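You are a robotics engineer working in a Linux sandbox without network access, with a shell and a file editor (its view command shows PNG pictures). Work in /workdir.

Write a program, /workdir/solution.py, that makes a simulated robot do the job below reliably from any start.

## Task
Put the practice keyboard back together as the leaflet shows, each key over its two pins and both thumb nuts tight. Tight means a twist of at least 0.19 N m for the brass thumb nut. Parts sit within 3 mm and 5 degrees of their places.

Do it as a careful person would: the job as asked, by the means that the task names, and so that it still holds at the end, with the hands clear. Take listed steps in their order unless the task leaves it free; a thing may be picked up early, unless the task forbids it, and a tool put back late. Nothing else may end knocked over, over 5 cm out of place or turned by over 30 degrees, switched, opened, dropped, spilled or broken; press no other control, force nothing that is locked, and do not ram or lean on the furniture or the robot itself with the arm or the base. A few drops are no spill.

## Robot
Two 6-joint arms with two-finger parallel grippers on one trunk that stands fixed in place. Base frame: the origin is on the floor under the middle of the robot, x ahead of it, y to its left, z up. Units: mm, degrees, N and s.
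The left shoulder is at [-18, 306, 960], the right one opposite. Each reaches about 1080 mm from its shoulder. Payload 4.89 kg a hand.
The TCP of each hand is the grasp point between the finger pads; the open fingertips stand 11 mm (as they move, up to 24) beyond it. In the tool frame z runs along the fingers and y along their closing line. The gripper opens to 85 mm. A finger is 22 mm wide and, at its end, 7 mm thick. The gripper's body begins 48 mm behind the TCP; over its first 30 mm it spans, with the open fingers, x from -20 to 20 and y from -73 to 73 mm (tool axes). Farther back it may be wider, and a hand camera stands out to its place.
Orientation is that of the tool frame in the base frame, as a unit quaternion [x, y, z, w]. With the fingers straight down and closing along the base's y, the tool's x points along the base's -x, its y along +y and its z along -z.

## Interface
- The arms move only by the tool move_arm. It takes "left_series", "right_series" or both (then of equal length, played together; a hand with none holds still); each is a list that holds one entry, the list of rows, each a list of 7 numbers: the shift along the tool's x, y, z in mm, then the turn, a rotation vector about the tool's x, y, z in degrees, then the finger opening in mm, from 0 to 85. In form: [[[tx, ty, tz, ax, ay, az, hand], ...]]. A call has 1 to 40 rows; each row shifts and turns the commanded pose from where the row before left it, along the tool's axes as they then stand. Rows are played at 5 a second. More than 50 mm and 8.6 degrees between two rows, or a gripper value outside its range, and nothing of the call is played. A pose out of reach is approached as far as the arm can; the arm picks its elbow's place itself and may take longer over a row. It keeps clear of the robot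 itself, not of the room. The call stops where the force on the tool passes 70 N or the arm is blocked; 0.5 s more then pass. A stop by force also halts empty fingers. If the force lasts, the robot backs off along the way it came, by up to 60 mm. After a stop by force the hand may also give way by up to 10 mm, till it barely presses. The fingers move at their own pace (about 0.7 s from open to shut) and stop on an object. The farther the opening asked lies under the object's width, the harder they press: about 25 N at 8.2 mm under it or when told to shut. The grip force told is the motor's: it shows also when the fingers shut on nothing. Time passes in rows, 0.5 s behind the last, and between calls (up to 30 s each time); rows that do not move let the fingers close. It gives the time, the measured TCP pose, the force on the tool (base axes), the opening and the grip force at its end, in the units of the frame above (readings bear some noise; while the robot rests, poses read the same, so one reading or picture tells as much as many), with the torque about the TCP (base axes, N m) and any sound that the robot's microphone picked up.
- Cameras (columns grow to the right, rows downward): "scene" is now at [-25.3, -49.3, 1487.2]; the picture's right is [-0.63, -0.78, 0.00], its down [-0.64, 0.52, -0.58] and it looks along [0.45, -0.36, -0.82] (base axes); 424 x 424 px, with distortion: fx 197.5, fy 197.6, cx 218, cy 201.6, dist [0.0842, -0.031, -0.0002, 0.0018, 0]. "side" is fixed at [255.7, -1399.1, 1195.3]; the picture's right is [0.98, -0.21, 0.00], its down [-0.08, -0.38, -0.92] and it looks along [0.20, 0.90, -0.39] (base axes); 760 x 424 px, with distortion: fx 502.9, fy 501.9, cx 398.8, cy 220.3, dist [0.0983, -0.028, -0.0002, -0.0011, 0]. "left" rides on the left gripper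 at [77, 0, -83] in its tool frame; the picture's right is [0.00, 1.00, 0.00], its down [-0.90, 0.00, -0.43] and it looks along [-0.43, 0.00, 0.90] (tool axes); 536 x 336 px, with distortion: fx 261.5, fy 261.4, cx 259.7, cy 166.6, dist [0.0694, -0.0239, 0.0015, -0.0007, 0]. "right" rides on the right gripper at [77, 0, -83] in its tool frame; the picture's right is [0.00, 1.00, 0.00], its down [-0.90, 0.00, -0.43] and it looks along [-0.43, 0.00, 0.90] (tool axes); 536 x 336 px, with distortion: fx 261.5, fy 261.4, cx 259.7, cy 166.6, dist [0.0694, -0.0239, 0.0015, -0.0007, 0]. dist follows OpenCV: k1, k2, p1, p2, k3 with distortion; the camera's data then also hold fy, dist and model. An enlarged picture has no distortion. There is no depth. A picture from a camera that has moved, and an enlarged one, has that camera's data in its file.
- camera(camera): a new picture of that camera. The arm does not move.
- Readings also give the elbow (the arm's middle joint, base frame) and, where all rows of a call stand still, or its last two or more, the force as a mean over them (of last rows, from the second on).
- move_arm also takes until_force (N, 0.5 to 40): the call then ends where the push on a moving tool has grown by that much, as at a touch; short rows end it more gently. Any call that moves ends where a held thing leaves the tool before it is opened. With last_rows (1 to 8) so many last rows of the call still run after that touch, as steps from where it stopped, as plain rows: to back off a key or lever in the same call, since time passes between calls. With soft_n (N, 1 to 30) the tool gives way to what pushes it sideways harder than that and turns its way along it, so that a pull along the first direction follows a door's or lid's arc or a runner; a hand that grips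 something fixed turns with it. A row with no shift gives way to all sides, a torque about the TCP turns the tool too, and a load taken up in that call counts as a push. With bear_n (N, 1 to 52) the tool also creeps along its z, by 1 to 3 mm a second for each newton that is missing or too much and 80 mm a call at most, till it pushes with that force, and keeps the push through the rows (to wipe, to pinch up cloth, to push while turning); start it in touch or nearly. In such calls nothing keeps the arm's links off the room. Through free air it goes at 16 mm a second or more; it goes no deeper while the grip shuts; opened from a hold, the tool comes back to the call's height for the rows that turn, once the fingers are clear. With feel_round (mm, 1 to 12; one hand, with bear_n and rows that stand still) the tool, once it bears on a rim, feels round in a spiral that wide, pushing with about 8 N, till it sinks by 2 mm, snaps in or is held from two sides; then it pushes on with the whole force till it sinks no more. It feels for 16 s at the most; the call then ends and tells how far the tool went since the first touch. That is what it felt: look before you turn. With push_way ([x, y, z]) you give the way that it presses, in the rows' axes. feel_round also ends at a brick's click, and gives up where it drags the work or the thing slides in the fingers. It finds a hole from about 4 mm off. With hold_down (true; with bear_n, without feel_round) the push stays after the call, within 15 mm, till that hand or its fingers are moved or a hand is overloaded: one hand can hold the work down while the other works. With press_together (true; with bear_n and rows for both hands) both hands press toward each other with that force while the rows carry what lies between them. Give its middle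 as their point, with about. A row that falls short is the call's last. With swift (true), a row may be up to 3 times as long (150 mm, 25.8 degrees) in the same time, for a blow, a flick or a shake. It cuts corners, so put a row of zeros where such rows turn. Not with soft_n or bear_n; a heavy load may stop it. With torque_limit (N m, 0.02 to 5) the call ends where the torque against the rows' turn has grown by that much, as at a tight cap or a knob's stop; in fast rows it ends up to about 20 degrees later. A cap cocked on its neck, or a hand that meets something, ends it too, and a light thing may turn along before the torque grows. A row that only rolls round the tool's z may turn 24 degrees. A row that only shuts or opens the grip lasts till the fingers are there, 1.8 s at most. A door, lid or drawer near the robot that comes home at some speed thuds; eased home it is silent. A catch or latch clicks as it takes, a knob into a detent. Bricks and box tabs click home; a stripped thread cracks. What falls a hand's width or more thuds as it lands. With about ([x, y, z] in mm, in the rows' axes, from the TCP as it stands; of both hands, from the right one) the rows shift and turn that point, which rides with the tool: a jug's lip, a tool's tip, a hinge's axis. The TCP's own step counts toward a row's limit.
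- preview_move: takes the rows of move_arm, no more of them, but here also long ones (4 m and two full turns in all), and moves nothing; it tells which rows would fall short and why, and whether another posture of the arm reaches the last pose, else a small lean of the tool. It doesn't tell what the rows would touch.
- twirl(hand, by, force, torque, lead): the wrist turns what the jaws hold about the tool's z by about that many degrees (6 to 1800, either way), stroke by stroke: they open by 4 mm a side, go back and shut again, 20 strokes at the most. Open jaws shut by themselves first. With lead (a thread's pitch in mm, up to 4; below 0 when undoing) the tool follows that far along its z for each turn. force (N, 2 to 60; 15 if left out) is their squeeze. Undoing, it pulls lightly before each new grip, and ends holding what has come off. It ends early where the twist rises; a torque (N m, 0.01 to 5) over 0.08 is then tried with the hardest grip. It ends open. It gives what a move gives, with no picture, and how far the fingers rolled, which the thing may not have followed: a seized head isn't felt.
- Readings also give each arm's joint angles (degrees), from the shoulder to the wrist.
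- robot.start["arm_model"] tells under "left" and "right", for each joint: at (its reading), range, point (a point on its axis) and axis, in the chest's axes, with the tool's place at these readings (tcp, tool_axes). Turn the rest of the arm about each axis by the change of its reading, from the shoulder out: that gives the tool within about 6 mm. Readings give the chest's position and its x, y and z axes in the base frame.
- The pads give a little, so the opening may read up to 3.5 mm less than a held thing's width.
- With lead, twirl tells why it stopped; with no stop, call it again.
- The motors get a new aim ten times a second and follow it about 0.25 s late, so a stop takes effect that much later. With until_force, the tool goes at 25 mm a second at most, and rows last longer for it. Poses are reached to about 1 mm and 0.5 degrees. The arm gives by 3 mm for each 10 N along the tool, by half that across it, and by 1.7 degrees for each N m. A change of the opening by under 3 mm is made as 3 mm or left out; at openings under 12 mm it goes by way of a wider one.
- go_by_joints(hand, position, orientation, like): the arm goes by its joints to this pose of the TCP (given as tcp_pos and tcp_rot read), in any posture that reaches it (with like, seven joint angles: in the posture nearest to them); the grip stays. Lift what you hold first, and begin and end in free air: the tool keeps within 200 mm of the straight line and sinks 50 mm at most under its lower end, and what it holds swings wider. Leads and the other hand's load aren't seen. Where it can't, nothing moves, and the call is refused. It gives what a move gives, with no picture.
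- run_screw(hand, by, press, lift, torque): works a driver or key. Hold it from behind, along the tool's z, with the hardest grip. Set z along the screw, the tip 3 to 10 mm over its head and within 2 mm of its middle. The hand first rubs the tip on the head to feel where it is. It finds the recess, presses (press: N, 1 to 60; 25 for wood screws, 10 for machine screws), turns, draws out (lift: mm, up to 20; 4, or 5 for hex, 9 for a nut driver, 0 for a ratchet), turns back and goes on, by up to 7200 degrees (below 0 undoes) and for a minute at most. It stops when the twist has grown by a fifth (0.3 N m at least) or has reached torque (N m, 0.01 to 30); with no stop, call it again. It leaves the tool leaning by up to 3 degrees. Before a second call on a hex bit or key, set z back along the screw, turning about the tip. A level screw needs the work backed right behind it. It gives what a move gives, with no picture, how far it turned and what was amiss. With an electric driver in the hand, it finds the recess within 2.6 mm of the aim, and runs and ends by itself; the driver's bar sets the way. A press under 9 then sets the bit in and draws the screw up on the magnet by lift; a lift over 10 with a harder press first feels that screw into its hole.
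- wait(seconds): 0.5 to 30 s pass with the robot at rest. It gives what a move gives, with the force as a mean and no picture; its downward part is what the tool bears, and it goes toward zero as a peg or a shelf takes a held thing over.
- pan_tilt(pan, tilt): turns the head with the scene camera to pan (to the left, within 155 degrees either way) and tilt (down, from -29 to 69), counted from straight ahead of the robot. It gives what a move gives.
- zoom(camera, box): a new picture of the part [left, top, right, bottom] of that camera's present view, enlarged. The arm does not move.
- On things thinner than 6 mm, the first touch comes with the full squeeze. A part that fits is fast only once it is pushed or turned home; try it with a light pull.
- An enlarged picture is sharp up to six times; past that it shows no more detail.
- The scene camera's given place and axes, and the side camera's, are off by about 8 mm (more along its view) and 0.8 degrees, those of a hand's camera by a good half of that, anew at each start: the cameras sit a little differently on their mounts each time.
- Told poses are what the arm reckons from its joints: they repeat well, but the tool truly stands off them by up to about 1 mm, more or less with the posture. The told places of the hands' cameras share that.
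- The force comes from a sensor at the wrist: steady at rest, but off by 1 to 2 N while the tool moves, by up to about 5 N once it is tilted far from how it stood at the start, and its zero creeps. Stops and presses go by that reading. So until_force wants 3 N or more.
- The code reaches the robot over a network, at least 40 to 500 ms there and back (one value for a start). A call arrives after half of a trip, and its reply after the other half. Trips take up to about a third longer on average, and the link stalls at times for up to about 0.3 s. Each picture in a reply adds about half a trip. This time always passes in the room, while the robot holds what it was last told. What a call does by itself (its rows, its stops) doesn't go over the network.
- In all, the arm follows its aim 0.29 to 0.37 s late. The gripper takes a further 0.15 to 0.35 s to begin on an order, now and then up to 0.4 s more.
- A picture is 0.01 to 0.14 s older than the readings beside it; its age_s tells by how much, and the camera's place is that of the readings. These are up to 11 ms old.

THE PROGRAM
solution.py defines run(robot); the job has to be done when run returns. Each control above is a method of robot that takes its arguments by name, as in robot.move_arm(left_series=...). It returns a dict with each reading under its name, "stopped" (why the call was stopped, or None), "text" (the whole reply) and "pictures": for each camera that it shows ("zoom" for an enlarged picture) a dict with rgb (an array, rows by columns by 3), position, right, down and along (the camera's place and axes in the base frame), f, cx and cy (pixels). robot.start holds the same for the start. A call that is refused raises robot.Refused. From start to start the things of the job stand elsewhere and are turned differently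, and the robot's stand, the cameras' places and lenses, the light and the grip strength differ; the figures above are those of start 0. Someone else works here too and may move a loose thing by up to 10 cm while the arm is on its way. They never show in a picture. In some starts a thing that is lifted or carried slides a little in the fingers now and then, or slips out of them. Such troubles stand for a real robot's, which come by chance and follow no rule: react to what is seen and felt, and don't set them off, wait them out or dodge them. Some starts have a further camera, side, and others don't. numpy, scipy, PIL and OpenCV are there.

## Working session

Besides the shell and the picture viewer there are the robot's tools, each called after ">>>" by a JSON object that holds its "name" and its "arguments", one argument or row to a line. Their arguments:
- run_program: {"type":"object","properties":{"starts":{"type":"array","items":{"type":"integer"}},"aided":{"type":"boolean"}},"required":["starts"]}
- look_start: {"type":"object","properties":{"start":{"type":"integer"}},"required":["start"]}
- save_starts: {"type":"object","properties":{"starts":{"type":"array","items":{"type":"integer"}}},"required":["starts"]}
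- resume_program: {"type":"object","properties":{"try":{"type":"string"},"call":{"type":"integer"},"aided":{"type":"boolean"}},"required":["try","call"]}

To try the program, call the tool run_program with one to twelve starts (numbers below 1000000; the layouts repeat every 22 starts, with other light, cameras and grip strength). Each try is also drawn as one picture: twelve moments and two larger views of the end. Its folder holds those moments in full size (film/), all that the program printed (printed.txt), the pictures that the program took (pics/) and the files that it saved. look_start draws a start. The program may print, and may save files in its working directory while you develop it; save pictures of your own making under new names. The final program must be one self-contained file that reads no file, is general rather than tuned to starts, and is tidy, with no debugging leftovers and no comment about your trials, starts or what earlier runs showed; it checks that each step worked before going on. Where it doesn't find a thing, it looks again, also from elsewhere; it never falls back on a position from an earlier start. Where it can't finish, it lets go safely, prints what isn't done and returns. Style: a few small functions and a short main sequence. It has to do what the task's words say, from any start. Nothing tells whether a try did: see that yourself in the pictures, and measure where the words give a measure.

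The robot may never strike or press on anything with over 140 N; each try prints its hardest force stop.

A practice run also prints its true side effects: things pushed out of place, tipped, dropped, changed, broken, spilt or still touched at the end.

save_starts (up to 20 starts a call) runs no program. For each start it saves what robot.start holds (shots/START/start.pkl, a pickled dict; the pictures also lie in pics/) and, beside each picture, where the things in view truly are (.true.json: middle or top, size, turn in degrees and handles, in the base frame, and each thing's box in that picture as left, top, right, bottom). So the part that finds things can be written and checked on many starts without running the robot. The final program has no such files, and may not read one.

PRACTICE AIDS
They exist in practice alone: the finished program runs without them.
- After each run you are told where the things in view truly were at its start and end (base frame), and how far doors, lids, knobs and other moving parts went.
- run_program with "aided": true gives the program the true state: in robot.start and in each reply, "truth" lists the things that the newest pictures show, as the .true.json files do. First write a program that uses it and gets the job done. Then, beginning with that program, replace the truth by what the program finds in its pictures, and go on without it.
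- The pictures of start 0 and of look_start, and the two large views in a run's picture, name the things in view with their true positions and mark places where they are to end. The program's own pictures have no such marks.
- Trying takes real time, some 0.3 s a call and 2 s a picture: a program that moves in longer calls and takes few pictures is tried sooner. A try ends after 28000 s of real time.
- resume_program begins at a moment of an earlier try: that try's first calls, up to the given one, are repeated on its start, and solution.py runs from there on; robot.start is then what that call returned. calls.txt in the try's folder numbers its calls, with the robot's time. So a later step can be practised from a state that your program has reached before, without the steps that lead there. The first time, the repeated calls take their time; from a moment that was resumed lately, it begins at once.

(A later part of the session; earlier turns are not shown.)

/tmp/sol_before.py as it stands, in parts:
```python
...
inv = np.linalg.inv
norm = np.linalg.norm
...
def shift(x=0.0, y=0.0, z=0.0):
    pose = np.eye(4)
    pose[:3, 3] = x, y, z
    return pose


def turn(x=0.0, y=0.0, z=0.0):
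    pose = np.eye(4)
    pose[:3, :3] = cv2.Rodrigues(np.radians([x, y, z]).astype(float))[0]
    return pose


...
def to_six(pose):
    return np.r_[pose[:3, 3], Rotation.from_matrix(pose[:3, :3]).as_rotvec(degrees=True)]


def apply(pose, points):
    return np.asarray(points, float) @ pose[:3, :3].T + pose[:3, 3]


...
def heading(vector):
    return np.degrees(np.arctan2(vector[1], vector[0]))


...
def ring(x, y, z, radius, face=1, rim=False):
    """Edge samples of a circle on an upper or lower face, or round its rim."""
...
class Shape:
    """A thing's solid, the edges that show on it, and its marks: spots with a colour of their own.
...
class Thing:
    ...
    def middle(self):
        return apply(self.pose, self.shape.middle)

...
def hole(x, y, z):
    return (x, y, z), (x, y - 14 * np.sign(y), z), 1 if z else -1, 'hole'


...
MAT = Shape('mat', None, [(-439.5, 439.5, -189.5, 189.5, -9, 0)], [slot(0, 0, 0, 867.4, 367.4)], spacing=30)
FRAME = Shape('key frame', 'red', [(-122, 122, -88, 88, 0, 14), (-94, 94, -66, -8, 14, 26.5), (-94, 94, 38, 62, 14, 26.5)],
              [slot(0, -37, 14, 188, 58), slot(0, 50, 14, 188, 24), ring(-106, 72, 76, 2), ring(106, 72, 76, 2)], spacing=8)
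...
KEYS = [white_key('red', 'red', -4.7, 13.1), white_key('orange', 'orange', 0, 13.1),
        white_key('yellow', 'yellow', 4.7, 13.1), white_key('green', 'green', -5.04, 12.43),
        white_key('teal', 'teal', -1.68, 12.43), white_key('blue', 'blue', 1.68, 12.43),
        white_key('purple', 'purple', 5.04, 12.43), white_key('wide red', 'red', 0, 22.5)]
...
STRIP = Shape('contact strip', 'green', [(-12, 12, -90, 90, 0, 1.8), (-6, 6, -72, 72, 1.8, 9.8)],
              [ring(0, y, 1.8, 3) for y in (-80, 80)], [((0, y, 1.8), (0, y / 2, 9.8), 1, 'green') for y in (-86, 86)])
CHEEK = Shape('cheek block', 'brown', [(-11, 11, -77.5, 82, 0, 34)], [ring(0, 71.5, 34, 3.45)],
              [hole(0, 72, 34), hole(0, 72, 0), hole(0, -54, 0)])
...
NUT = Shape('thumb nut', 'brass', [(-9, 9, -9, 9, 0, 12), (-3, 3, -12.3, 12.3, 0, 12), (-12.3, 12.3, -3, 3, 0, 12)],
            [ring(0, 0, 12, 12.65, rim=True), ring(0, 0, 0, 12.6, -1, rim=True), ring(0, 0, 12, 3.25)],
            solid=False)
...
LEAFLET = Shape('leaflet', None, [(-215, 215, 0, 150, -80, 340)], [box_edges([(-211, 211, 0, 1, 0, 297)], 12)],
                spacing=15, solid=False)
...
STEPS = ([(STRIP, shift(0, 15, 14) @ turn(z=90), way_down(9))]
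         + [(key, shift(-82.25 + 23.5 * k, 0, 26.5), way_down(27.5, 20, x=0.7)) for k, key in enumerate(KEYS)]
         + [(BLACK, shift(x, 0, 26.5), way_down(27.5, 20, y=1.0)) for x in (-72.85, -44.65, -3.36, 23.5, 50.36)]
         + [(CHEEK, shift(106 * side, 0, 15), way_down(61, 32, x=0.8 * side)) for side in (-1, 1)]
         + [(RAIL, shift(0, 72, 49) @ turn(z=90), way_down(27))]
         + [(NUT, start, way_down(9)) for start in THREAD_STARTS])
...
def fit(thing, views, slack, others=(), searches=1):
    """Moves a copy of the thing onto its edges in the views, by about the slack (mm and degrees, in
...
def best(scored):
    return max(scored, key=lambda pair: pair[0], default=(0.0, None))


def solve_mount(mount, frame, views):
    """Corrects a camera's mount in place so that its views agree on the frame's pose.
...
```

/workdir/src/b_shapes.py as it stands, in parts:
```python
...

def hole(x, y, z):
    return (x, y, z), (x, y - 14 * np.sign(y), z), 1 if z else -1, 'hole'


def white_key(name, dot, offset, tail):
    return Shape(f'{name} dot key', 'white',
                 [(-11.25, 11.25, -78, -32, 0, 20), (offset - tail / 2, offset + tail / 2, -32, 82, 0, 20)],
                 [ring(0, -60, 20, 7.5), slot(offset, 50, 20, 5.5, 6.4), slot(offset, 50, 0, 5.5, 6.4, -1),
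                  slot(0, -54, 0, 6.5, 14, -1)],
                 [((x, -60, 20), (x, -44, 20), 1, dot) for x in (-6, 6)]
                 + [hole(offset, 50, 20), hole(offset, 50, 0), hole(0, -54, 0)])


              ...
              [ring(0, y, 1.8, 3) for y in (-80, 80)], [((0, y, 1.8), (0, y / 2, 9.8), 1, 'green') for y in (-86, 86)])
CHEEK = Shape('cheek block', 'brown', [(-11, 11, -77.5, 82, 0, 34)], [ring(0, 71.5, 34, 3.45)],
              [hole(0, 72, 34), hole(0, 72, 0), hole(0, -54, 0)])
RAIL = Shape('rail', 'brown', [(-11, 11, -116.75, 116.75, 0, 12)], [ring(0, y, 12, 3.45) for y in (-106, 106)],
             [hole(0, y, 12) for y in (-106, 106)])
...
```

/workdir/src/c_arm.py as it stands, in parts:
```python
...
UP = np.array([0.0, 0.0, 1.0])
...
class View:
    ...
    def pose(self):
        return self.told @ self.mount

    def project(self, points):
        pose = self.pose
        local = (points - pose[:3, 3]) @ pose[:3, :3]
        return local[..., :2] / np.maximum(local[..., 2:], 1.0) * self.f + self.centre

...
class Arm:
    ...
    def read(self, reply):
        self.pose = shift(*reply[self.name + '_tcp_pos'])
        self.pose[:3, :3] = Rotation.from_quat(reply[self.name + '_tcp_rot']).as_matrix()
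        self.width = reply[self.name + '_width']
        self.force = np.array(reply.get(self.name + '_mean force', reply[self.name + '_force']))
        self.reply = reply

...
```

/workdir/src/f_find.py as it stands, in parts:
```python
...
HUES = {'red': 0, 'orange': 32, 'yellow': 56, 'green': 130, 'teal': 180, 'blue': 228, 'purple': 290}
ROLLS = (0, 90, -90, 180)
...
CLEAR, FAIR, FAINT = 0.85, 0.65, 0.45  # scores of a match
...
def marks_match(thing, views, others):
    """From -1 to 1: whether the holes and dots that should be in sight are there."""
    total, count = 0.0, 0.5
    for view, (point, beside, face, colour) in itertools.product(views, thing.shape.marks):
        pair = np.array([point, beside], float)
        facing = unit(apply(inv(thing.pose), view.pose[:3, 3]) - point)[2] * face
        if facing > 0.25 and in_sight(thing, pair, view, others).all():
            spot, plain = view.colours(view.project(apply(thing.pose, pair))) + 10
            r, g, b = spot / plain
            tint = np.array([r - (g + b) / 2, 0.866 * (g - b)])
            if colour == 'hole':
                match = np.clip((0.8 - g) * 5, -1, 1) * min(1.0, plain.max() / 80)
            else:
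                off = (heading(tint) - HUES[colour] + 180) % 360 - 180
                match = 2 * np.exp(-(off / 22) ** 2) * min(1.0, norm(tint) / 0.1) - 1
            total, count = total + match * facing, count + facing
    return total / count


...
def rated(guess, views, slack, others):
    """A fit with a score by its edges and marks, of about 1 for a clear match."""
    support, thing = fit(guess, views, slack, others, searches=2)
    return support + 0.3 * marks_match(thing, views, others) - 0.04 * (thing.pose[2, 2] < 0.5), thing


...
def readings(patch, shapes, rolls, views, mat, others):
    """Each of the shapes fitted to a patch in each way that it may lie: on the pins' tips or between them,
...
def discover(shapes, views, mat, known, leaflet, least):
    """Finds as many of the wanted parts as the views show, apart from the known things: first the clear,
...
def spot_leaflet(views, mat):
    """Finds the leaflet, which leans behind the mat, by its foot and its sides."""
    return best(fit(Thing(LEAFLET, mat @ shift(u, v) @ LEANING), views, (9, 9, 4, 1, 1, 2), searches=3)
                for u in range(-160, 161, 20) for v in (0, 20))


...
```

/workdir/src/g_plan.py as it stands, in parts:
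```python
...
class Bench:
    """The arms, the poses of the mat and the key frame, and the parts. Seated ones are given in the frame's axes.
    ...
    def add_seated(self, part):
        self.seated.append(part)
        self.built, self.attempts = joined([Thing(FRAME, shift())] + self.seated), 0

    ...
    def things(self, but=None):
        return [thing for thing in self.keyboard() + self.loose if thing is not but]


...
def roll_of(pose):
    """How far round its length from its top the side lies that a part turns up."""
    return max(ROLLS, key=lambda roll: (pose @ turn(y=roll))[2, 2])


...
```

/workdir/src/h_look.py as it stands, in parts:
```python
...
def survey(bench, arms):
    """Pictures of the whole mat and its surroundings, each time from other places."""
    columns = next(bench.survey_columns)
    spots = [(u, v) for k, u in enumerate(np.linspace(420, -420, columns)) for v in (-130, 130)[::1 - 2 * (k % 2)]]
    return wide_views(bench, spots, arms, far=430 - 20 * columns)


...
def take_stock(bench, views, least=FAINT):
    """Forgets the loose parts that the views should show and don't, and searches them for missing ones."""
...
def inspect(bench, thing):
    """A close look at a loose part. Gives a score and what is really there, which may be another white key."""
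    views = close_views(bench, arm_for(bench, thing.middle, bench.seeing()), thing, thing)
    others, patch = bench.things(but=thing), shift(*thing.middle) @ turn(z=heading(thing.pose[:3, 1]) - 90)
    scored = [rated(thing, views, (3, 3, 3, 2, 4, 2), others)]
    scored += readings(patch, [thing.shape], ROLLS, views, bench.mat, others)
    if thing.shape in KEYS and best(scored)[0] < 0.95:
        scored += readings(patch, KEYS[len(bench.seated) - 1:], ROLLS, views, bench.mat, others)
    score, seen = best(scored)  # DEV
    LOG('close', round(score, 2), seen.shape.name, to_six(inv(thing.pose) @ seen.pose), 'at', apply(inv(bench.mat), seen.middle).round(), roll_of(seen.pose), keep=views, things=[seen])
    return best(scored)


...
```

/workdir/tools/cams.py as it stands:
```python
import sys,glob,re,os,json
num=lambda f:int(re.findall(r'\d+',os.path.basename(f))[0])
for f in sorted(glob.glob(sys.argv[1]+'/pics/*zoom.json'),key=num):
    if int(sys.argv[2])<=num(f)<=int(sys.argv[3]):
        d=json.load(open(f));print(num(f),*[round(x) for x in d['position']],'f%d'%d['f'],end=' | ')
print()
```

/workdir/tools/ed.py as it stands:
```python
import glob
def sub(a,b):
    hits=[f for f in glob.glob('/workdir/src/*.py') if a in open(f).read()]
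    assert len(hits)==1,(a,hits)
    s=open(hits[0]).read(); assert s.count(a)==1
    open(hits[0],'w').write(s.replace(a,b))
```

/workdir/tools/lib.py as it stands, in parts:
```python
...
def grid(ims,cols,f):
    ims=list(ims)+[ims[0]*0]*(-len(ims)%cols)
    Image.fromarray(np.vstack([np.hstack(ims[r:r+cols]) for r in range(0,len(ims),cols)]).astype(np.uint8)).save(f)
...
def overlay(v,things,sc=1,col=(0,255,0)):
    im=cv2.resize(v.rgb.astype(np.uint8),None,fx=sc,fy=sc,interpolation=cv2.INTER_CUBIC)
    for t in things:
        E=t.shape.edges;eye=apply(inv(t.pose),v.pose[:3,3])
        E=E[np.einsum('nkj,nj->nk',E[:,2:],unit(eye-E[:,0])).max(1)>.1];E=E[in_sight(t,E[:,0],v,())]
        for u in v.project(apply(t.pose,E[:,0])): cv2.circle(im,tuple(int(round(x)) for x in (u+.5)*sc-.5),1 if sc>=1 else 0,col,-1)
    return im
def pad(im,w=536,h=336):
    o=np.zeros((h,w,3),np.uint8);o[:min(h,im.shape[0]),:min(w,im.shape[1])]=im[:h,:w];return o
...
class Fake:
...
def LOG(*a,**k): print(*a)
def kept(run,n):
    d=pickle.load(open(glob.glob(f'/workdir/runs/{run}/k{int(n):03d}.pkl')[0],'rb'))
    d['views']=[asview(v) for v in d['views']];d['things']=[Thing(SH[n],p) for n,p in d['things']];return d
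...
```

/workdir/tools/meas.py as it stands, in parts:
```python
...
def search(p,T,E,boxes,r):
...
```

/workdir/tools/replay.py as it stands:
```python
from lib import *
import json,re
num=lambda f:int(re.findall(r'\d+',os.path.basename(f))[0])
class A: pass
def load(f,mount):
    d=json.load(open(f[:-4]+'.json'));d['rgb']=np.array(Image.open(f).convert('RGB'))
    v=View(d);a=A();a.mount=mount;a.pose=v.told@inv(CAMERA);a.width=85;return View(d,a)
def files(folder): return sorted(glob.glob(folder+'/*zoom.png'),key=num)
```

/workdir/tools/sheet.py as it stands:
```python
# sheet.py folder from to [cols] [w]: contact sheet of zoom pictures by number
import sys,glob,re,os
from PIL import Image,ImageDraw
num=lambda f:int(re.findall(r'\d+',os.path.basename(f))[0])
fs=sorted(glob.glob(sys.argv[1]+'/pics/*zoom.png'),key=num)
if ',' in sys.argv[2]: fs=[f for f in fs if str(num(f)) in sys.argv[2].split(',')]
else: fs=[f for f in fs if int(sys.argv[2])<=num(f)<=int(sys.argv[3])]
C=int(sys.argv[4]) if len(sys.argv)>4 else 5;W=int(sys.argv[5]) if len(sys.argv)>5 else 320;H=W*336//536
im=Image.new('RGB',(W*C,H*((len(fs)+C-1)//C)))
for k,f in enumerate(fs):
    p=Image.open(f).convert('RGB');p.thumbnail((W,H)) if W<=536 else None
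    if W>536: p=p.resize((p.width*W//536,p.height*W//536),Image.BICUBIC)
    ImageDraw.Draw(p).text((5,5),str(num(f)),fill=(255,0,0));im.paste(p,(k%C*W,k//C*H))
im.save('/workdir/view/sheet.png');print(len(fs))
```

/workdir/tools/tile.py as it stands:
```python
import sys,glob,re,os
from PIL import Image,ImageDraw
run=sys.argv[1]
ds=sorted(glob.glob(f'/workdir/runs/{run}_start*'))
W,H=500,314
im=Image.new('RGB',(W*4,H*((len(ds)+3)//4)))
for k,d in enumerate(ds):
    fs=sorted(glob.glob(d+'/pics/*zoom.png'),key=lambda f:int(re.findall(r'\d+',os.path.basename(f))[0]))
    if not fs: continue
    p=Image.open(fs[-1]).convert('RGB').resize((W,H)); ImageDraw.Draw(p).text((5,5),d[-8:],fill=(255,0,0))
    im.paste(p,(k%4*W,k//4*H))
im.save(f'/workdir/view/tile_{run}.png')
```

View /workdir/view/sheet2.png

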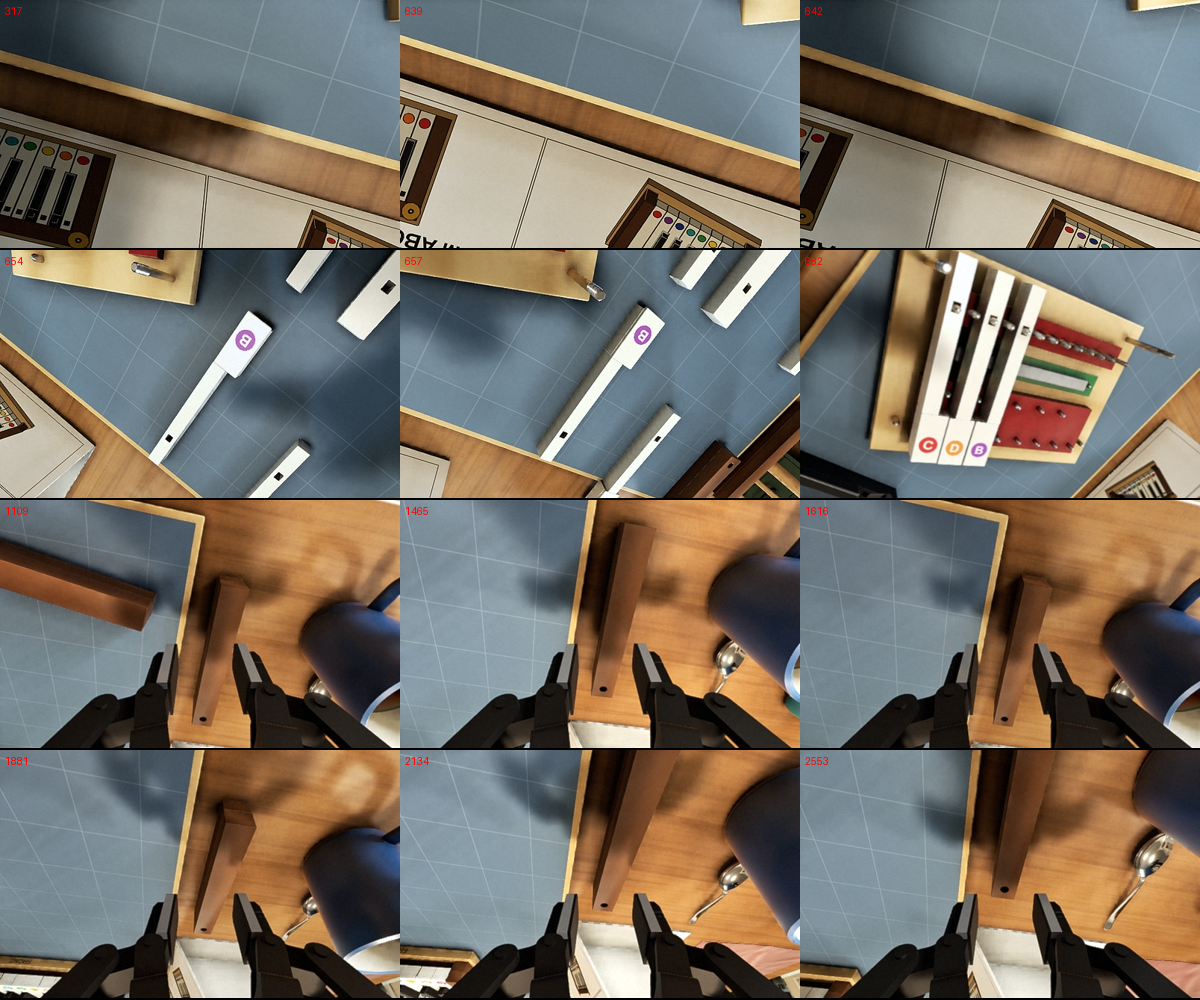

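```bash
cd /workdir
cat src/x_dev.py; cat tools/build.py; cat >> tools/replay.py <<'EOF'
def rebuild(D,layout,frame,cal,surv,seated):
    """cal: {'left':(from,to),...} picture numbers; surv: (arm,from,to)"""
    if os.path.exists(D+'/st.pkl'): M,frame,mat,leaf=pickle.load(open(D+'/st.pkl','rb'))
    else:
        fs=files(D+'/pics');M={'left':np.eye(4),'right':np.eye(4)}
        for n,(a,c) in cal.items():
            vs=[load(f,M[n]) for f in fs if a<=num(f)<=c]
            frame,k=solve_mount(M[n],solve_mount(M[n],frame,vs)[0],vs);print(n,k,len(vs))
        vs=[load(f,M[surv[0]]) for f in fs if surv[1]<=num(f)<=surv[2]];m0=survey(layout)['matfit']
        s,mat=best(fit(Thing(MAT, m0 @ shift(u, v)), vs, (12, 12, 0.5, 0.05, 0.05, 1), searches=4) for u in range(-25, 26, 25) for v in (0, -25, 25))
        mat=shift(*mat.pose[:3, 3]) @ turn(z=heading(mat.pose[:3, 0]));s2,leaf=spot_leaflet(vs,mat);leaf=leaf.pose;print(s,s2)
        pickle.dump((M,frame,mat,leaf),open(D+'/st.pkl','wb'))
    b=Bench(Fake(survey(layout)['start']));b.mat=mat;b.frame=frame;b.leaflet=Thing(LEAFLET,leaf)
    for a in b.arms:a.calibrated=a.name in cal;a.mount=M[a.name]
    for s in STEPS[:seated]: b.add_seated(Thing(s[0],s[1]))
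    return b,lambda arm,*ns:[load(f'{D}/pics/{n:03d}_zoom.png',M[arm]) for n in ns]
K='/workdir/keep040/'
def b159(): return rebuild(K+'159',5,shift(601,-105,762)@turn(z=25),{'left':(61,78),'right':(85,103)},('right',23,47),3)
def b160(): return rebuild(K+'160',6,shift(483,-600,762)@turn(z=-90),{'right':(53,71)},('right',18,49),15)
EOF
python tools/cams.py keep040/167 0 110; python tools/cams.py keep040/167 940 1109; python tools/cams.py keep040/145 50 110
cat > tools/t74.py <<'EOF'
from replay import *
b,V=b159();vs=V('left',654,657)
patch=shift(730,80,769)@turn(z=-90)
for sh in KEYS[2:]:
    s,t=best(readings(patch,[sh],ROLLS,vs,b.mat,b.things()));print(sh.name,round(s,2),round(marks_match(t,vs,[]),2),roll_of(t.pose))
b,V=b160();vs=V('right',1895,1898)
t=discover([CHEEK],V('right',1879,1882,1885),b.mat,b.things(),b.leaflet,FAINT)[0]
for s,t in readings(shift(*t.middle) @ turn(z=heading(t.pose[:3, 1]) - 90),[CHEEK],ROLLS,vs,b.mat,b.things()): print(round(s,2),round(marks_match(t,vs,[]),2),roll_of(t.pose),t.middle)
EOF
cd tools; python t74.py
```

```text
import pickle, base64, zlib, time, traceback
np.set_printoptions(precision=2, suppress=True, linewidth=190)
DEV = dict(n=0, calls=0, bench=None, t0=time.time(), clock=0)
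def LOG(*a, keep=None, things=()):
    tag = ''
    if keep is not None:
        DEV['n'] += 1; tag = f" #{DEV['n']}"
        pickle.dump(dict(views=[dict(v.__dict__, rgb=v.rgb.astype(np.uint8)) for v in keep], things=[(t.shape.name, t.pose) for t in things],
                         state=STATE(), text=' '.join(map(str, a))), open(f"k{DEV['n']:03d}.pkl", 'wb'))
    open('log.txt', 'a').write(f"[{DEV['calls']}|{DEV['clock']:.0f}|{time.time() - DEV['t0']:.0f}] " + ' '.join(map(str, a)) + tag + '\n')
def STATE():
    b = DEV['bench']
    return dict(leaflet=b.leaflet and b.leaflet.pose, mat=b.mat, frame=b.frame, loose=[(t.shape.name, t.pose) for t in b.loose], seated=len(b.seated), built=[t.pose for t in b.seated],
                arms=[dict(mount=a.mount, calibrated=a.calibrated, aim=a.aim, opening=a.opening, held=a.held and (a.held.shape.name, a.held.pose)) for a in b.arms],
                start={'arm_model': b.robot.start['arm_model'], 'chest position': b.robot.start['chest position'],
                       'lens': {a.name: dict({k: a.lens[k] for k in ('f', 'cx', 'cy')}, size=a.lens['rgb'].shape) for a in b.arms}})
class Counting:
    def __init__(s, robot): s.r = robot; s.start = dict(robot.start); s.Refused = robot.Refused
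    def __getattr__(s, k):
        def call(**kw):
            if time.time() - DEV['t0'] > DEV.get('limit', 5400): raise SystemError('dev time limit')
            DEV['calls'] += 1; r = getattr(s.r, k)(**kw); DEV['clock'] = r.get('clock', DEV['clock'])
            if r.get('stopped') or r.get('sound') or 'hear' in r['text'] or 'sound' in r['text']:
                LOG('   !', k, str(r.get('stopped'))[:100], [l for l in r['text'].splitlines() if 'sound' in l or 'hear' in l])
            if k == 'move_arm' and 'out of reach' in r['text']: LOG('   SHORT', [l for l in r['text'].splitlines() if 'out of reach' in l])
            return r
        return call
def dev_bench(robot):
    robot = Counting(robot)
    if RESUME:
        st = pickle.loads(zlib.decompress(base64.b64decode(RESUME))); SH = {s.name: s for s, _, _ in STEPS}
        robot.start.update(st['start']); robot.start['pictures'] = {n: dict(l, rgb=np.zeros(l['size'])) for n, l in st['start']['lens'].items()}
    b = DEV['bench'] = Bench(robot)
    if RESUME:
        b.mat, b.frame, b.loose = st['mat'], st['frame'], [Thing(SH[n], p) for n, p in st['loose']]
        b.leaflet = Thing(LEAFLET, st['leaflet']) if st.get('leaflet') is not None else None
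        for k in range(st['seated']): b.add_seated(Thing(STEPS[k][0], st['built'][k] if 'built' in st else STEPS[k][1]))
        for a, d in zip(b.arms, st['arms']):
            a.__dict__.update(d); a.held = a.held and Thing(SH[a.held[0]], a.held[1])
    return b
_persist = persist
def persist(bench, step, *details):
    k = [s[1] is details[1] for s in STEPS].index(True) if step is assemble else 19
    if k >= DEV.get('upto', 99): raise SystemError('upto')
    if k < len(bench.seated): return True
    LOG('=== STEP', k, details[0].name if k < 19 else 'tighten', keep=[])
    return _persist(bench, step, *details)
_look_over = look_over
def look_over(bench):
    if not RESUME: _look_over(bench)


import sys,glob,pickle,zlib,base64
# build.py [runs/X/kNNN.pkl] [key=value ...]  (values go into DEV)
res=None;opts=[a for a in sys.argv[1:] if '=' in a]
for a in sys.argv[1:]:
    if '=' not in a: res=base64.b64encode(zlib.compress(pickle.dumps(pickle.load(open(a,'rb'))['state']))).decode()
open('/workdir/solution.py','w').write(''.join(open(f).read() for f in sorted(glob.glob('/workdir/src/*.py')))+f'\nRESUME = {res!r}\nDEV.update({", ".join(opts)})\n')
6 499 -333 1288 f264 | 9 560 -2 1288 f264 | 15 504 326 1288 f264 | 22 826 -466 1081 f264 | 25 910 -306 1037 f264 | 29 818 -155 1062 f264 | 32 681 -314 1082 f264 | 36 536 -162 1082 f264 | 39 679 -13 1062 f264 | 43 392 -10 1082 f264 | 49 581 169 1083 f264 | 53 248 142 1082 f264 | 56 435 322 1083 f264 | 60 723 -48 1051 f373 | 63 619 90 992 f499 | 67 641 -75 1053 f444 | 70 630 -73 1072 f413 | 74 638 -63 1071 f423 | 77 630 -160 1051 f378 | 84 641 -60 1059 f434 | 88 472 -101 1000 f432 | 91 675 -126 1068 f352 | 94 623 -157 1079 f381 | 98 618 -146 1080 f362 | 101 704 -194 1059 f375 | 105 605 -422 978 f516 | 108 757 -269 1024 f507 | 
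1109 528 435 927 f264 | 
52 247 137 1082 f264 | 55 430 322 1082 f264 | 59 726 -40 1048 f373 | 62 621 96 990 f501 | 66 644 -68 1050 f440 | 69 633 -66 1068 f411 | 72 641 -56 1069 f421 | 76 633 -153 1048 f380 | 82 640 -60 1057 f436 | 86 472 -100 999 f430 | 89 675 -125 1067 f351 | 92 623 -157 1077 f381 | 96 618 -145 1078 f362 | 99 703 -193 1058 f373 | 103 606 -420 975 f522 | 106 757 -269 1020 f509 | 
left 6 6
right 6 6
0.8842624495353799 0.9063623737654827
yellow dot key 0.69 -0.34 0
green dot key 0.95 0.87 180
teal dot key 0.82 0.87 180
blue dot key 0.76 0.88 180
purple dot key 1.06 0.79 0
wide red dot key 0.55 0.05 180
right 6 6
0.8255582644282569 0.8676447386524215
1.0 0.78 0 [ 365.17 -880.3   776.73]
0.6 -0.14 0 [ 365.1  -880.23  776.64]
0.38 -0.09 -90 [ 365.16 -879.58  770.81]
0.39 -0.02 -90 [ 365.19 -879.73  770.71]
0.36 -0.07 90 [ 365.26 -879.56  770.75]
0.37 -0.06 90 [ 365.21 -879.55  770.76]
0.98 0.87 180 [ 365.12 -880.24  776.71]
0.6 -0.37 180 [ 365.12 -880.24  776.7 ]
```

```bash
cd /workdir && cat >> tools/replay.py <<'EOF'
F13=shift(689,-119,762)@turn(z=-134)
def b167(): return rebuild(K+'167',13,F13,{'left':(60,77),'right':(84,101)},('right',22,43),14)
def b145(): return rebuild(K+'145',13,F13,{'left':(59,76),'right':(82,99)},('right',22,42),18)
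def show(b,t,s=0): print(t.shape.name,round(s,2),apply(inv(b.mat),t.middle).round(),roll_of(t.pose),'up',(inv(b.mat)@t.pose)[:3,2],'yaw',round(heading((inv(b.mat)@t.pose)[:3,1])))
EOF
cat > tools/t75.py <<'EOF'
from replay import *
import lib
b,V=b159();b.seated=[];b.built=FRAME
take_stock(b,V('right',23,26,30,33,37,40,44,47)+V('left',53,57))
for t in b.loose:
    if t.score<.85 or t.shape in KEYS[5:]: show(b,t,t.score)
for s in STEPS[:3]: b.add_seated(Thing(s[0],s[1]))
b.loose=[t for t in b.loose if t.shape not in KEYS[:3]+[STRIP]]
p=[t for t in b.loose if norm(t.middle[:2]-(730,80))<20][0];p.shape=KEYS[2]
lib.close_views=lambda *a:V('left',654,657)
inspect(b,p)
EOF
cd tools; python t75.py; python cams.py ../keep040/167 0 5000 | tr '|' '\n' | awk '$5!="f264" && $1>700 && $3>200' | tr '\n' '|'; sed -n 622,645p ../keep040/159/calls.txt | tr '\n' ';'
```

```text
sought 19
stock 19
purple dot key 1.13 [-180.   95.   10.] 0 up [-0.01 -0.    1.  ] yaw 90
blue dot key 1.1 [-366. -113.   12.] 0 up [ 0. -0.  1.] yaw 90
wide red dot key 1.09 [-236.  -95.   11.] 0 up [ 0.01 -0.    1.  ] yaw 90
thumb nut 0.83 [179. 126.   7.] 0 up [ 0.   -0.01  1.  ] yaw 90
thumb nut 0.83 [305. 174.   7.] 0 up [ 0.   -0.03  1.  ] yaw 90
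black key 0.83 [ 228. -107.   16.] 0 up [-0.01 -0.01  1.  ] yaw 90
black key 0.83 [ 324. -106.   16.] 0 up [-0.01  0.01  1.  ] yaw 90
black key 0.82 [ 180. -107.   16.] 0 up [-0.01 -0.    1.  ] yaw 90
black key 0.78 [ 276. -107.   16.] 0 up [0.   0.01 1.  ] yaw 90
black key 0.78 [386. -93.  17.] 0 up [0.01 0.01 1.  ] yaw 78
close 1.06 purple dot key [ 3.22 -2.32 -0.94  0.11  1.01  0.12] at [-177.   93.   10.] 0
 919 635 410 1036 f611 | 922 497 284 994 f412 | 1132 486 234 1040 f478 | 1136 361 407 996 f488 | 1419 637 409 1038 f614 | 1422 495 285 996 f418 | 1489 638 408 1035 f609 | 1492 496 284 994 f414 | 1640 636 409 1037 f611 | 1643 496 283 996 f416 | 1904 637 408 1036 f611 | 1907 496 284 994 f418 | 2157 635 410 1035 f614 | 2160 496 283 994 f414 |622 983.7 s zoom;623 985.8 s move_arm;624 985.9 s zoom;625 990.0 s move_arm;626 991.6 s move_arm;627 993.0 s move_arm;628 993.1 s preview_move;629 995.1 s move_arm;630 995.2 s zoom;631 995.4 s preview_move;632 998.0 s move_arm;633 998.1 s zoom;634 998.4 s preview_move;635 999.6 s move_arm;636 1005.0 s move_arm;637 1010.6 s move_arm;638 1010.7 s zoom;639 1010.9 s preview_move;640 1013.5 s move_arm;641 1013.6 s zoom;642 1014.0 s preview_move;643 1014.1 s preview_move;644 1014.2 s preview_move;645 1014.4 s preview_move;
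```

```bash
cd /workdir && cat > tools/t76.py <<'EOF'
from replay import *
import lib
b,V=b167()
true=Thing(CHEEK,shift(631,373,767)@turn(z=-133)@shift(*-CHEEK.middle));show(b,true)
ims=[]
for ns,g in (((919,922),1109),((1419,1422),1465),((1640,1643),1881),((2157,2160),2553)):
    vs=V('left',*ns);lib.close_views=lambda *a:vs
    s,t=inspect(b,true);show(b,t,s)
    v=V('left',g);s,u=fit(t,v,(1.5, 1.5, 0.7, 0.3, 0.3, 0.7));show(b,u,s);T=inv(b.mat)@v[0].tool;print('tool y',T[:3,1],'z',T[:3,2],T[:3,3])
    if g==1109: ims+=[pad(overlay(x,[y])) for x,y in ((vs[0],t),(vs[1],t),(v[0],u))]
grid(ims,3,'/workdir/view/sheet.png')
EOF
cd tools; python t76.py; python cams.py ../keep040/167 1100 1135;  python cams.py ../keep040/167 2550 2600
```

```text
left 6 6
right 6 6
0.7925303284171975 0.9289459378563362
cheek block 0 [-318.  225.    8.] 0 up [0. 0. 1.] yaw 2
close 1.02 cheek block [-0.72  0.66  0.65  0.18  0.03 -0.02] at [-317.  226.    9.] 0
cheek block 1.02 [-317.  226.    9.] 0 up [-0. -0.  1.] yaw 2
cheek block 0.78 [-317.  226.    9.] 0 up [-0. -0.  1.] yaw 2
tool y [-0.19  0.98 -0.03] z [ 0.02 -0.03 -1.  ] [-357.62  208.51   86.64]
close 1.05 cheek block [-0.6   0.68  0.85  0.18  0.03 -0.  ] at [-317.  226.    9.] 0
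cheek block 1.05 [-317.  226.    9.] 0 up [-0. -0.  1.] yaw 2
cheek block 0.85 [-317.  226.    9.] 0 up [-0. -0.  1.] yaw 2
tool y [-0.19  0.98 -0.01] z [ 0.03 -0.   -1.  ] [-316.79  214.73   88.05]
close 1.06 cheek block [-0.73  0.67  0.91  0.1   0.06  0.04] at [-317.  226.    9.] 0
cheek block 1.06 [-317.  226.    9.] 0 up [-0. -0.  1.] yaw 2
cheek block 0.81 [-317.  226.    9.] 0 up [-0. -0.  1.] yaw 2
tool y [-0.19  0.98 -0.02] z [ 0.36  0.04 -0.93] [-364.67  205.69   87.98]
close 1.07 cheek block [-0.62  0.61  0.84  0.15  0.08  0.02] at [-317.  226.    9.] 0
cheek block 1.07 [-317.  226.    9.] 0 up [-0. -0.  1.] yaw 2
cheek block 0.82 [-317.  226.    9.] 0 up [-0. -0.  1.] yaw 2
tool y [-0.19  0.98 -0.03] z [ 0.18  0.01 -0.98] [-272.7   223.94   89.77]
1109 528 435 927 f264 | 1117 570 -167 1081 f264 | 1120 600 -200 1076 f264 | 1123 450 364 1052 f264 | 1126 563 364 1052 f264 | 1129 563 250 1052 f264 | 1132 486 234 1040 f478 | 
2553 588 392 916 f264 | 2559 585 -164 975 f264 | 2561 585 -164 965 f264 | 2563 586 -165 965 f264 | 2566 585 -164 965 f264 | 2568 584 -165 964 f264 | 2574 666 -43 1032 f358 | 2577 515 -196 1033 f381 | 2582 815 -258 983 f491 | 2585 835 -143 1011 f492 | 2592 854 -67 900 f264 | 2598 640 -271 950 f264 | 2600 640 -271 940 f264 | 
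```

View /workdir/view/sheet.png

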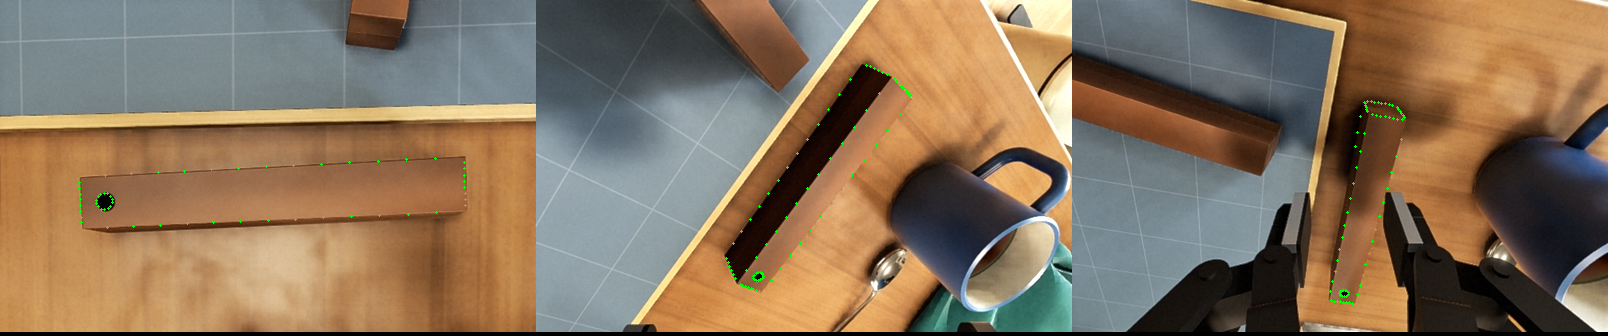

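```bash
cd /workdir && cat > tools/e12.py <<'EOF'
from ed import *
sub('''def hole(x, y, z):
    return (x, y, z), (x, y - 14 * np.sign(y), z), 1 if z else -1, 'hole'
''','''def hole(x, y, z, kind='hole'):
    return (x, y, z), (x, y - 14 * np.sign(y), z), 1 if z else -1, kind
''')
sub('''                 + [hole(offset, 50, 20), hole(offset, 50, 0), hole(0, -54, 0)])
''','''                 + [hole(offset, 50, 20), hole(offset, 50, 0), hole(0, -54, 0), hole(6, -60, 0, 'no hole')])
''')
sub('''[(-11, 11, -77.5, 82, 0, 34)], [ring(0, 71.5, 34, 3.45)],
              [hole(0, 72, 34), hole(0, 72, 0), hole(0, -54, 0)])
''','''[(-11, 11, -77.5, 82, 0, 34)], [ring(0, 71.5, 34, 3.45), ring(0, 71.5, 0, 3.45, -1)],
              [hole(0, 72, 34), hole(0, 72, 0), hole(0, -54, 0), hole(0, -54, 34, 'no hole')])
''')
sub('''    """From -1 to 1: whether the holes and dots that should be in sight are there."""
''','''    """From about -1 to 1: whether the holes and dots that should be in sight are there, and not the far side's."""
''')
sub('''            if colour == 'hole':
                match = np.clip((0.8 - g) * 5, -1, 1) * min(1.0, plain.max() / 80)
            else:
                off = (heading(tint) - HUES[colour] + 180) % 360 - 180
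                match = 2 * np.exp(-(off / 22) ** 2) * min(1.0, norm(tint) / 0.1) - 1
            total, count = total + match * facing, count + facing
''','''            if colour in HUES:
                off = (heading(tint) - HUES[colour] + 180) % 360 - 180
                match = 2 * np.exp(-(off / 22) ** 2) * min(1.0, norm(tint) / 0.1) - 1
            else:
                match = np.clip((0.8 - g) * 5, -1, 1) * min(1.0, plain.max() / 80)
            if colour == 'no hole':
                total -= max(0.0, match) * facing
            else:
                total, count = total + match * facing, count + facing
''')
sub('''    scored = [rated(thing, views, (3, 3, 3, 2, 4, 2), others)]
    scored += readings(patch, [thing.shape], ROLLS, views, bench.mat, others)
    if thing.shape in KEYS and best(scored)[0] < 0.95:
        scored += readings(patch, KEYS[len(bench.seated) - 1:], ROLLS, views, bench.mat, others)
    score, seen = best(scored)  # DEV
    LOG('close', round(score, 2), seen.shape.name, to_six(inv(thing.pose) @ seen.pose), 'at', apply(inv(bench.mat), seen.middle).round(), roll_of(seen.pose), keep=views, things=[seen])
    return best(scored)
''','''    nudges = [patch @ shift(x) @ turn(z=yaw) @ inv(patch) for x in (0, -9, 9) for yaw in (0, -5, 5, -10, 10)]
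    scored = [rated(Thing(thing.shape, nudge @ thing.pose), views, (3, 3, 3, 2, 4, 2), others) for nudge in nudges]
    shapes = KEYS[len(bench.seated) - 1:] if thing.shape in KEYS else [thing.shape]
    scored += readings(patch, shapes, ROLLS, views, bench.mat, others)
    scored = [(score, seen) for score, seen in scored if not any(map(seen.overlaps, others[2:]))]
    score, seen = best(scored + [(0, thing)])  # DEV
    LOG('close', round(score, 2), seen.shape.name, to_six(inv(thing.pose) @ seen.pose), 'at', apply(inv(bench.mat), seen.middle).round(), roll_of(seen.pose), keep=views, things=[seen])
    return best(scored)
''')
EOF
cd tools; python e12.py; python t74.py; cat > t77.py <<'EOF'
from replay import *
import lib
b,V=b167()
true=Thing(CHEEK,shift(631,373,767)@turn(z=-133)@shift(*-CHEEK.middle))
bad=Thing(CHEEK,true.pose@shift(y=72)@turn(z=9)@shift(y=-72));vs=V('left',919,922);lib.close_views=lambda *a:vs
show(b,*inspect(b,bad)[::-1])
b,V=b145();vs=V('right',1167,1187,1208,1248,1331,1374,1424)
def nut(h0,rb,H=12,R=12.65): return Shape('n','brass',[(-9,9,-9,9,h0,H),(-3,3,-12.3,12.3,h0,H),(-12.3,12.3,-3,3,h0,H)],[ring(0,0,H,R,rim=True),ring(0,0,h0,R,-1,rim=True),ring(0,0,H,3.25),ring(0,0,0,3.25,-1),ring(0,0,0,rb,-1,rim=True)],solid=False)
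ts=discover([NUT],V('right',1178,1181,1184),b.mat,b.things(),b.leaflet,FAINT);show(b,ts[0],ts[0].score)
N=nut(3,8)
s,t=best(fit(Thing(N,shift(*ts[0].middle)@turn(z=y)@turn(y=90)@shift(z=-6)),vs,(4,4,4,8,8,.1),searches=3) for y in range(0,360,30));show(b,t,s);print(t.middle,norm((t.middle-b.arms[0].base)[:2]))
pickle.dump(t.pose,open(K+'145/nut.pkl','wb'))
for h0 in (2,3,4,5): print(h0,[round(fit(Thing(nut(h0,rb),t.pose),vs,(1,1,1,2,2,.1))[0],3) for rb in (7,7.5,8,8.5,9,9.5)])
def crop(v,t):
    c=v.project(t.middle).astype(int);im=np.pad(overlay(v,[t],2),((160,160),(160,160),(0,0)));return im[2*c[1]:2*c[1]+320,2*c[0]:2*c[0]+320]
grid([crop(v,fit(t,[v],(1,1,1,.1,.1,.1))[1]) for v in (vs[0],vs[2],vs[5],vs[6])],4,'/workdir/view/sheet.png')
EOF
python t77.py
```

```text
yellow dot key 0.69 -0.34 0
green dot key 0.81 0.42 180
teal dot key 0.68 0.42 180
blue dot key 0.62 0.42 180
purple dot key 1.06 0.79 0
wide red dot key 0.42 -0.41 180
0.79 0.09 0 [ 365.17 -880.3   776.73]
0.6 -0.14 0 [ 365.1  -880.23  776.64]
0.35 -0.09 -90 [ 365.21 -879.63  770.77]
0.36 -0.05 -90 [ 365.19 -879.81  770.82]
0.36 -0.05 90 [ 365.19 -879.59  770.73]
0.34 -0.12 90 [ 365.16 -879.74  770.75]
0.99 0.87 180 [ 365.17 -880.3   776.72]
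0.49 -0.37 180 [ 365.11 -880.23  776.64]
close 1.02 cheek block [-11.87   1.65   0.66   0.18   0.02  -9.02] at [-317.  226.    9.] 0
cheek block 1.02 [-317.  226.    9.] 0 up [-0. -0.  1.] yaw 2
left 6 6
right 6 6
0.786618812321731 0.8877230705625306
thumb nut 0.54 [97. 67.  6.] 0 up [0. 0. 1.] yaw 162
n 0.0 [98. 68.  6.] -90 up [0.71 0.71 0.  ] yaw 135
[814.67 -30.35 764.7 ] 849.1937027156024
2 [0.0, 0.0, 0.0, 0.0, 0.0, 0.0]
3 [0.0, 0.0, 0.0, 0.0, 0.0, 0.0]
4 [0.0, 0.0, 0.0, 0.0, 0.0, 0.0]
5 [0.0, 0.0, 0.0, 0.0, 0.0, 0.0]Traceback (most recent call last):
    fh = fp.fileno()
         ^^^^^^^^^
AttributeError: '_idat' object has no attribute 'fileno'

During handling of the above exception, another exception occurred:

Traceback (most recent call last):
  File "/workdir/tools/t77.py", line 16, in <module>
    grid([crop(v,fit(t,[v],(1,1,1,.1,.1,.1))[1]) for v in (vs[0],vs[2],vs[5],vs[6])],4,'/workdir/view/sheet.png')
    ~~~~^^^^^^^^^^^^^^^^^^^^^^^^^^^^^^^^^^^^^^^^^^^^^^^^^^^^^^^^^^^^^^^^^^^^^^^^^^^^^^^^^^^^^^^^^^^^^^^^^^^^^^^^^
  File "/workdir/tools/lib.py", line 21, in grid
    Image.fromarray(np.vstack([np.hstack(ims[r:r+cols]) for r in range(0,len(ims),cols)]).astype(np.uint8)).save(f)
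    ~~~~~~~~~~~~~~~~~~~~~~~~~~~~~~~~~~~~~~~~~~~~~~~~~~~~~~~~~~~~~~~~~~~~~~~~~~~~~~~~~~~~~~~~~~~~~~~~~~~~~~~~~~~~^^^
ValueError: cannot write empty image
```

View /workdir/view/sheet.png

```bash
cd /workdir/tools; python - <<'EOF'
s=open('t77.py').read().split('\n')
s=s[:2]+s[6:]
s=[l for l in s if not l.startswith('ts=')]
k=s.index('N=nut(3,8)')
s.insert(k,"v=vs[0];ray=v.pose[:3,:3]@np.r_[(np.array([270,170])-v.centre)/v.f,1];P=v.pose[:3,3]+ray*(762-v.pose[2,3])/ray[2];ts=[Thing(NUT,shift(*P-6*UP))]")
open('t77.py','w').write('\n'.join(s))
EOF
python t77.py 2>&1 | tail -8
```

```text
n 0.66 [357. 281.   3.] -90 up [-0.66  0.75 -0.01] yaw -139
[1147.94  -63.06  761.91] 1144.8708627290894
2 [np.float64(0.666), np.float64(0.714), np.float64(0.75), np.float64(0.731), np.float64(0.706), np.float64(0.7)]
3 [np.float64(0.59), np.float64(0.639), np.float64(0.663), np.float64(0.654), np.float64(0.641), np.float64(0.625)]
4 [np.float64(0.572), np.float64(0.604), np.float64(0.593), np.float64(0.574), np.float64(0.558), np.float64(0.556)]
5 [np.float64(0.524), np.float64(0.556), np.float64(0.582), np.float64(0.562), np.float64(0.544), np.float64(0.536)]
```

View /workdir/view/sheet.png

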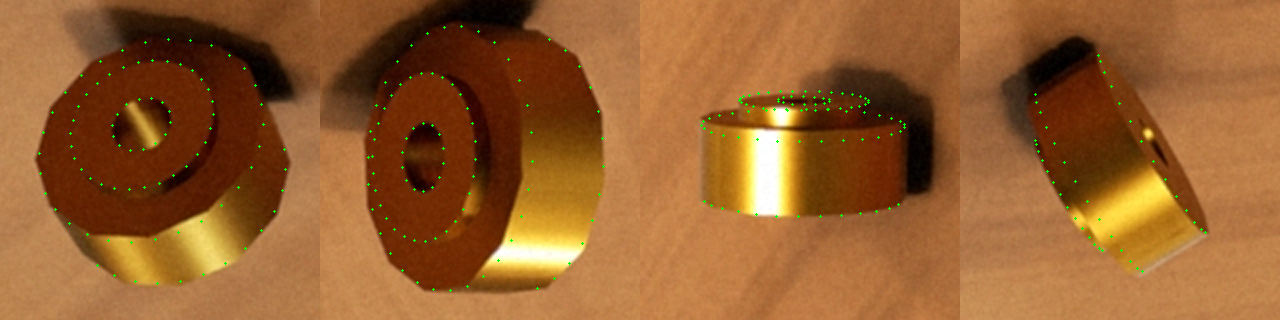

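```bash
cd /workdir/tools; ls -d ../runs/*/ | wc -l; ls ../runs/*/k001.pkl | wc -l; cat > t78.py <<'EOF'
from replay import *
import lib
OLD=NUT
NEW=Shape('thumb nut','brass',NUT.boxes,[ring(0,0,12,12.65,rim=True),ring(0,0,2,12.65,-1,rim=True),ring(0,0,12,3.25),ring(0,0,0,3.25,-1),ring(0,0,0,8,-1,rim=True)],solid=False)
NEW=Shape('thumb nut','brass',[(-9,9,-9,9,2,12),(-5.5,5.5,-5.5,5.5,0,2),(-3,3,-12.3,12.3,2,12),(-12.3,12.3,-3,3,2,12)],[ring(0,0,12,12.65,rim=True),ring(0,0,2,12.65,-1,rim=True),ring(0,0,12,3.25),ring(0,0,0,3.25,-1),ring(0,0,0,8,-1)],solid=False)
res={};ims=[];mar=[]
for log in sorted(glob.glob('/workdir/runs/0[23]*/log.txt')):
    run=log.split('/')[-2];on=False
    if int(run[:3])<25: continue
    for l in open(log):
        if '=== STEP' in l: on='thumb' in l or 'tighten' in l
        m=re.search(r'\] +(close|pregrasp|held|seated|nut) .*#(\d+)',l)
        if not(on and m) or not os.path.exists(f'/workdir/runs/{run}/k{int(m[2]):03d}.pkl'): continue
        d=kept(run,m[2]);t=d['things'][0];vs=d['views']
        if t.shape is not NUT: continue
        slack={'close':(3,3,3,2,4,2),'pregrasp':(1.5,1.5,.7,.3,.3,.7),'held':(0.7, 3, 0.05, 0.1, 0.1, 0.1),'seated':(1, 1, 3, 2, 1, 0.5),'nut':(0.3, 0.3, 0.7, 0.05, 0.05, 0.05)}[m[1]]
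        (s0,a),(s1,c)=[fit(Thing(S,t.pose),vs,slack) for S in (OLD,NEW)]
        res.setdefault(m[1],[]).append((s0,s1,norm((a.middle-c.middle)[:2]),(c.middle-a.middle)[2]))
        if m[1]=='close':
            s2,e=fit(Thing(NEW,t.pose@shift(z=12)@turn(y=180)),vs,slack,searches=2);mar.append((s1-s2,s1,run,m[2]))
            v=vs[0];p=v.project(c.middle);r=v.f*20/norm(c.middle-v.pose[:3,3])
            ims.append(cv2.warpAffine(v.rgb,np.float32([[50/r,0,50-50/r*p[0]],[0,50/r,50-50/r*p[1]]]),(100,100)))
for k,r in res.items(): r=np.array(r);print(k,len(r),'min',r.min(0),'med',np.median(r,0),'max',r.max(0))
o=np.argsort([m[0] for m in mar]);print([(round(float(mar[i][0]),2),round(float(mar[i][1]),2)) for i in o[:36]],np.median([m[0] for m in mar]))
grid([ims[i] for i in o[:36]],12,'/workdir/view/sheet.png')
EOF
python t78.py 2>&1 | tail
```

```text
163
74
close 139 min [ 0.14  0.13  0.01 -0.44] med [ 0.83  0.84  0.09 -0.06] max [0.89 0.9  2.89 2.35]
pregrasp 138 min [ 0.1   0.09  0.   -0.24] med [0.68 0.7  0.2  0.19] max [0.83 0.86 0.8  0.52]
held 598 min [ 0.49  0.54  0.   -0.01] med [0.73 0.77 0.15 0.  ] max [0.83 0.86 0.48 0.01]
seated 84 min [ 0.    0.    0.   -0.68] med [ 0.71  0.76  0.12 -0.19] max [0.82 0.89 0.54 0.49]
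nut 323 min [ 0.54  0.57  0.   -0.07] med [0.72 0.76 0.16 0.03] max [0.82 0.86 0.39 0.13]
[(0.02, 0.13), (0.18, 0.83), (0.19, 0.74), (0.19, 0.75), (0.19, 0.74), (0.2, 0.77), (0.2, 0.77), (0.2, 0.76), (0.21, 0.79), (0.21, 0.8), (0.21, 0.82), (0.21, 0.82), (0.21, 0.81), (0.21, 0.83), (0.21, 0.8), (0.21, 0.83), (0.22, 0.79), (0.22, 0.81), (0.22, 0.79), (0.22, 0.87), (0.22, 0.79), (0.22, 0.82), (0.22, 0.82), (0.22, 0.8), (0.22, 0.79), (0.22, 0.81), (0.22, 0.79), (0.22, 0.81), (0.22, 0.85), (0.22, 0.81), (0.22, 0.79), (0.22, 0.86), (0.22, 0.82), (0.22, 0.82), (0.22, 0.82), (0.22, 0.84)] 0.23390241120472366
```

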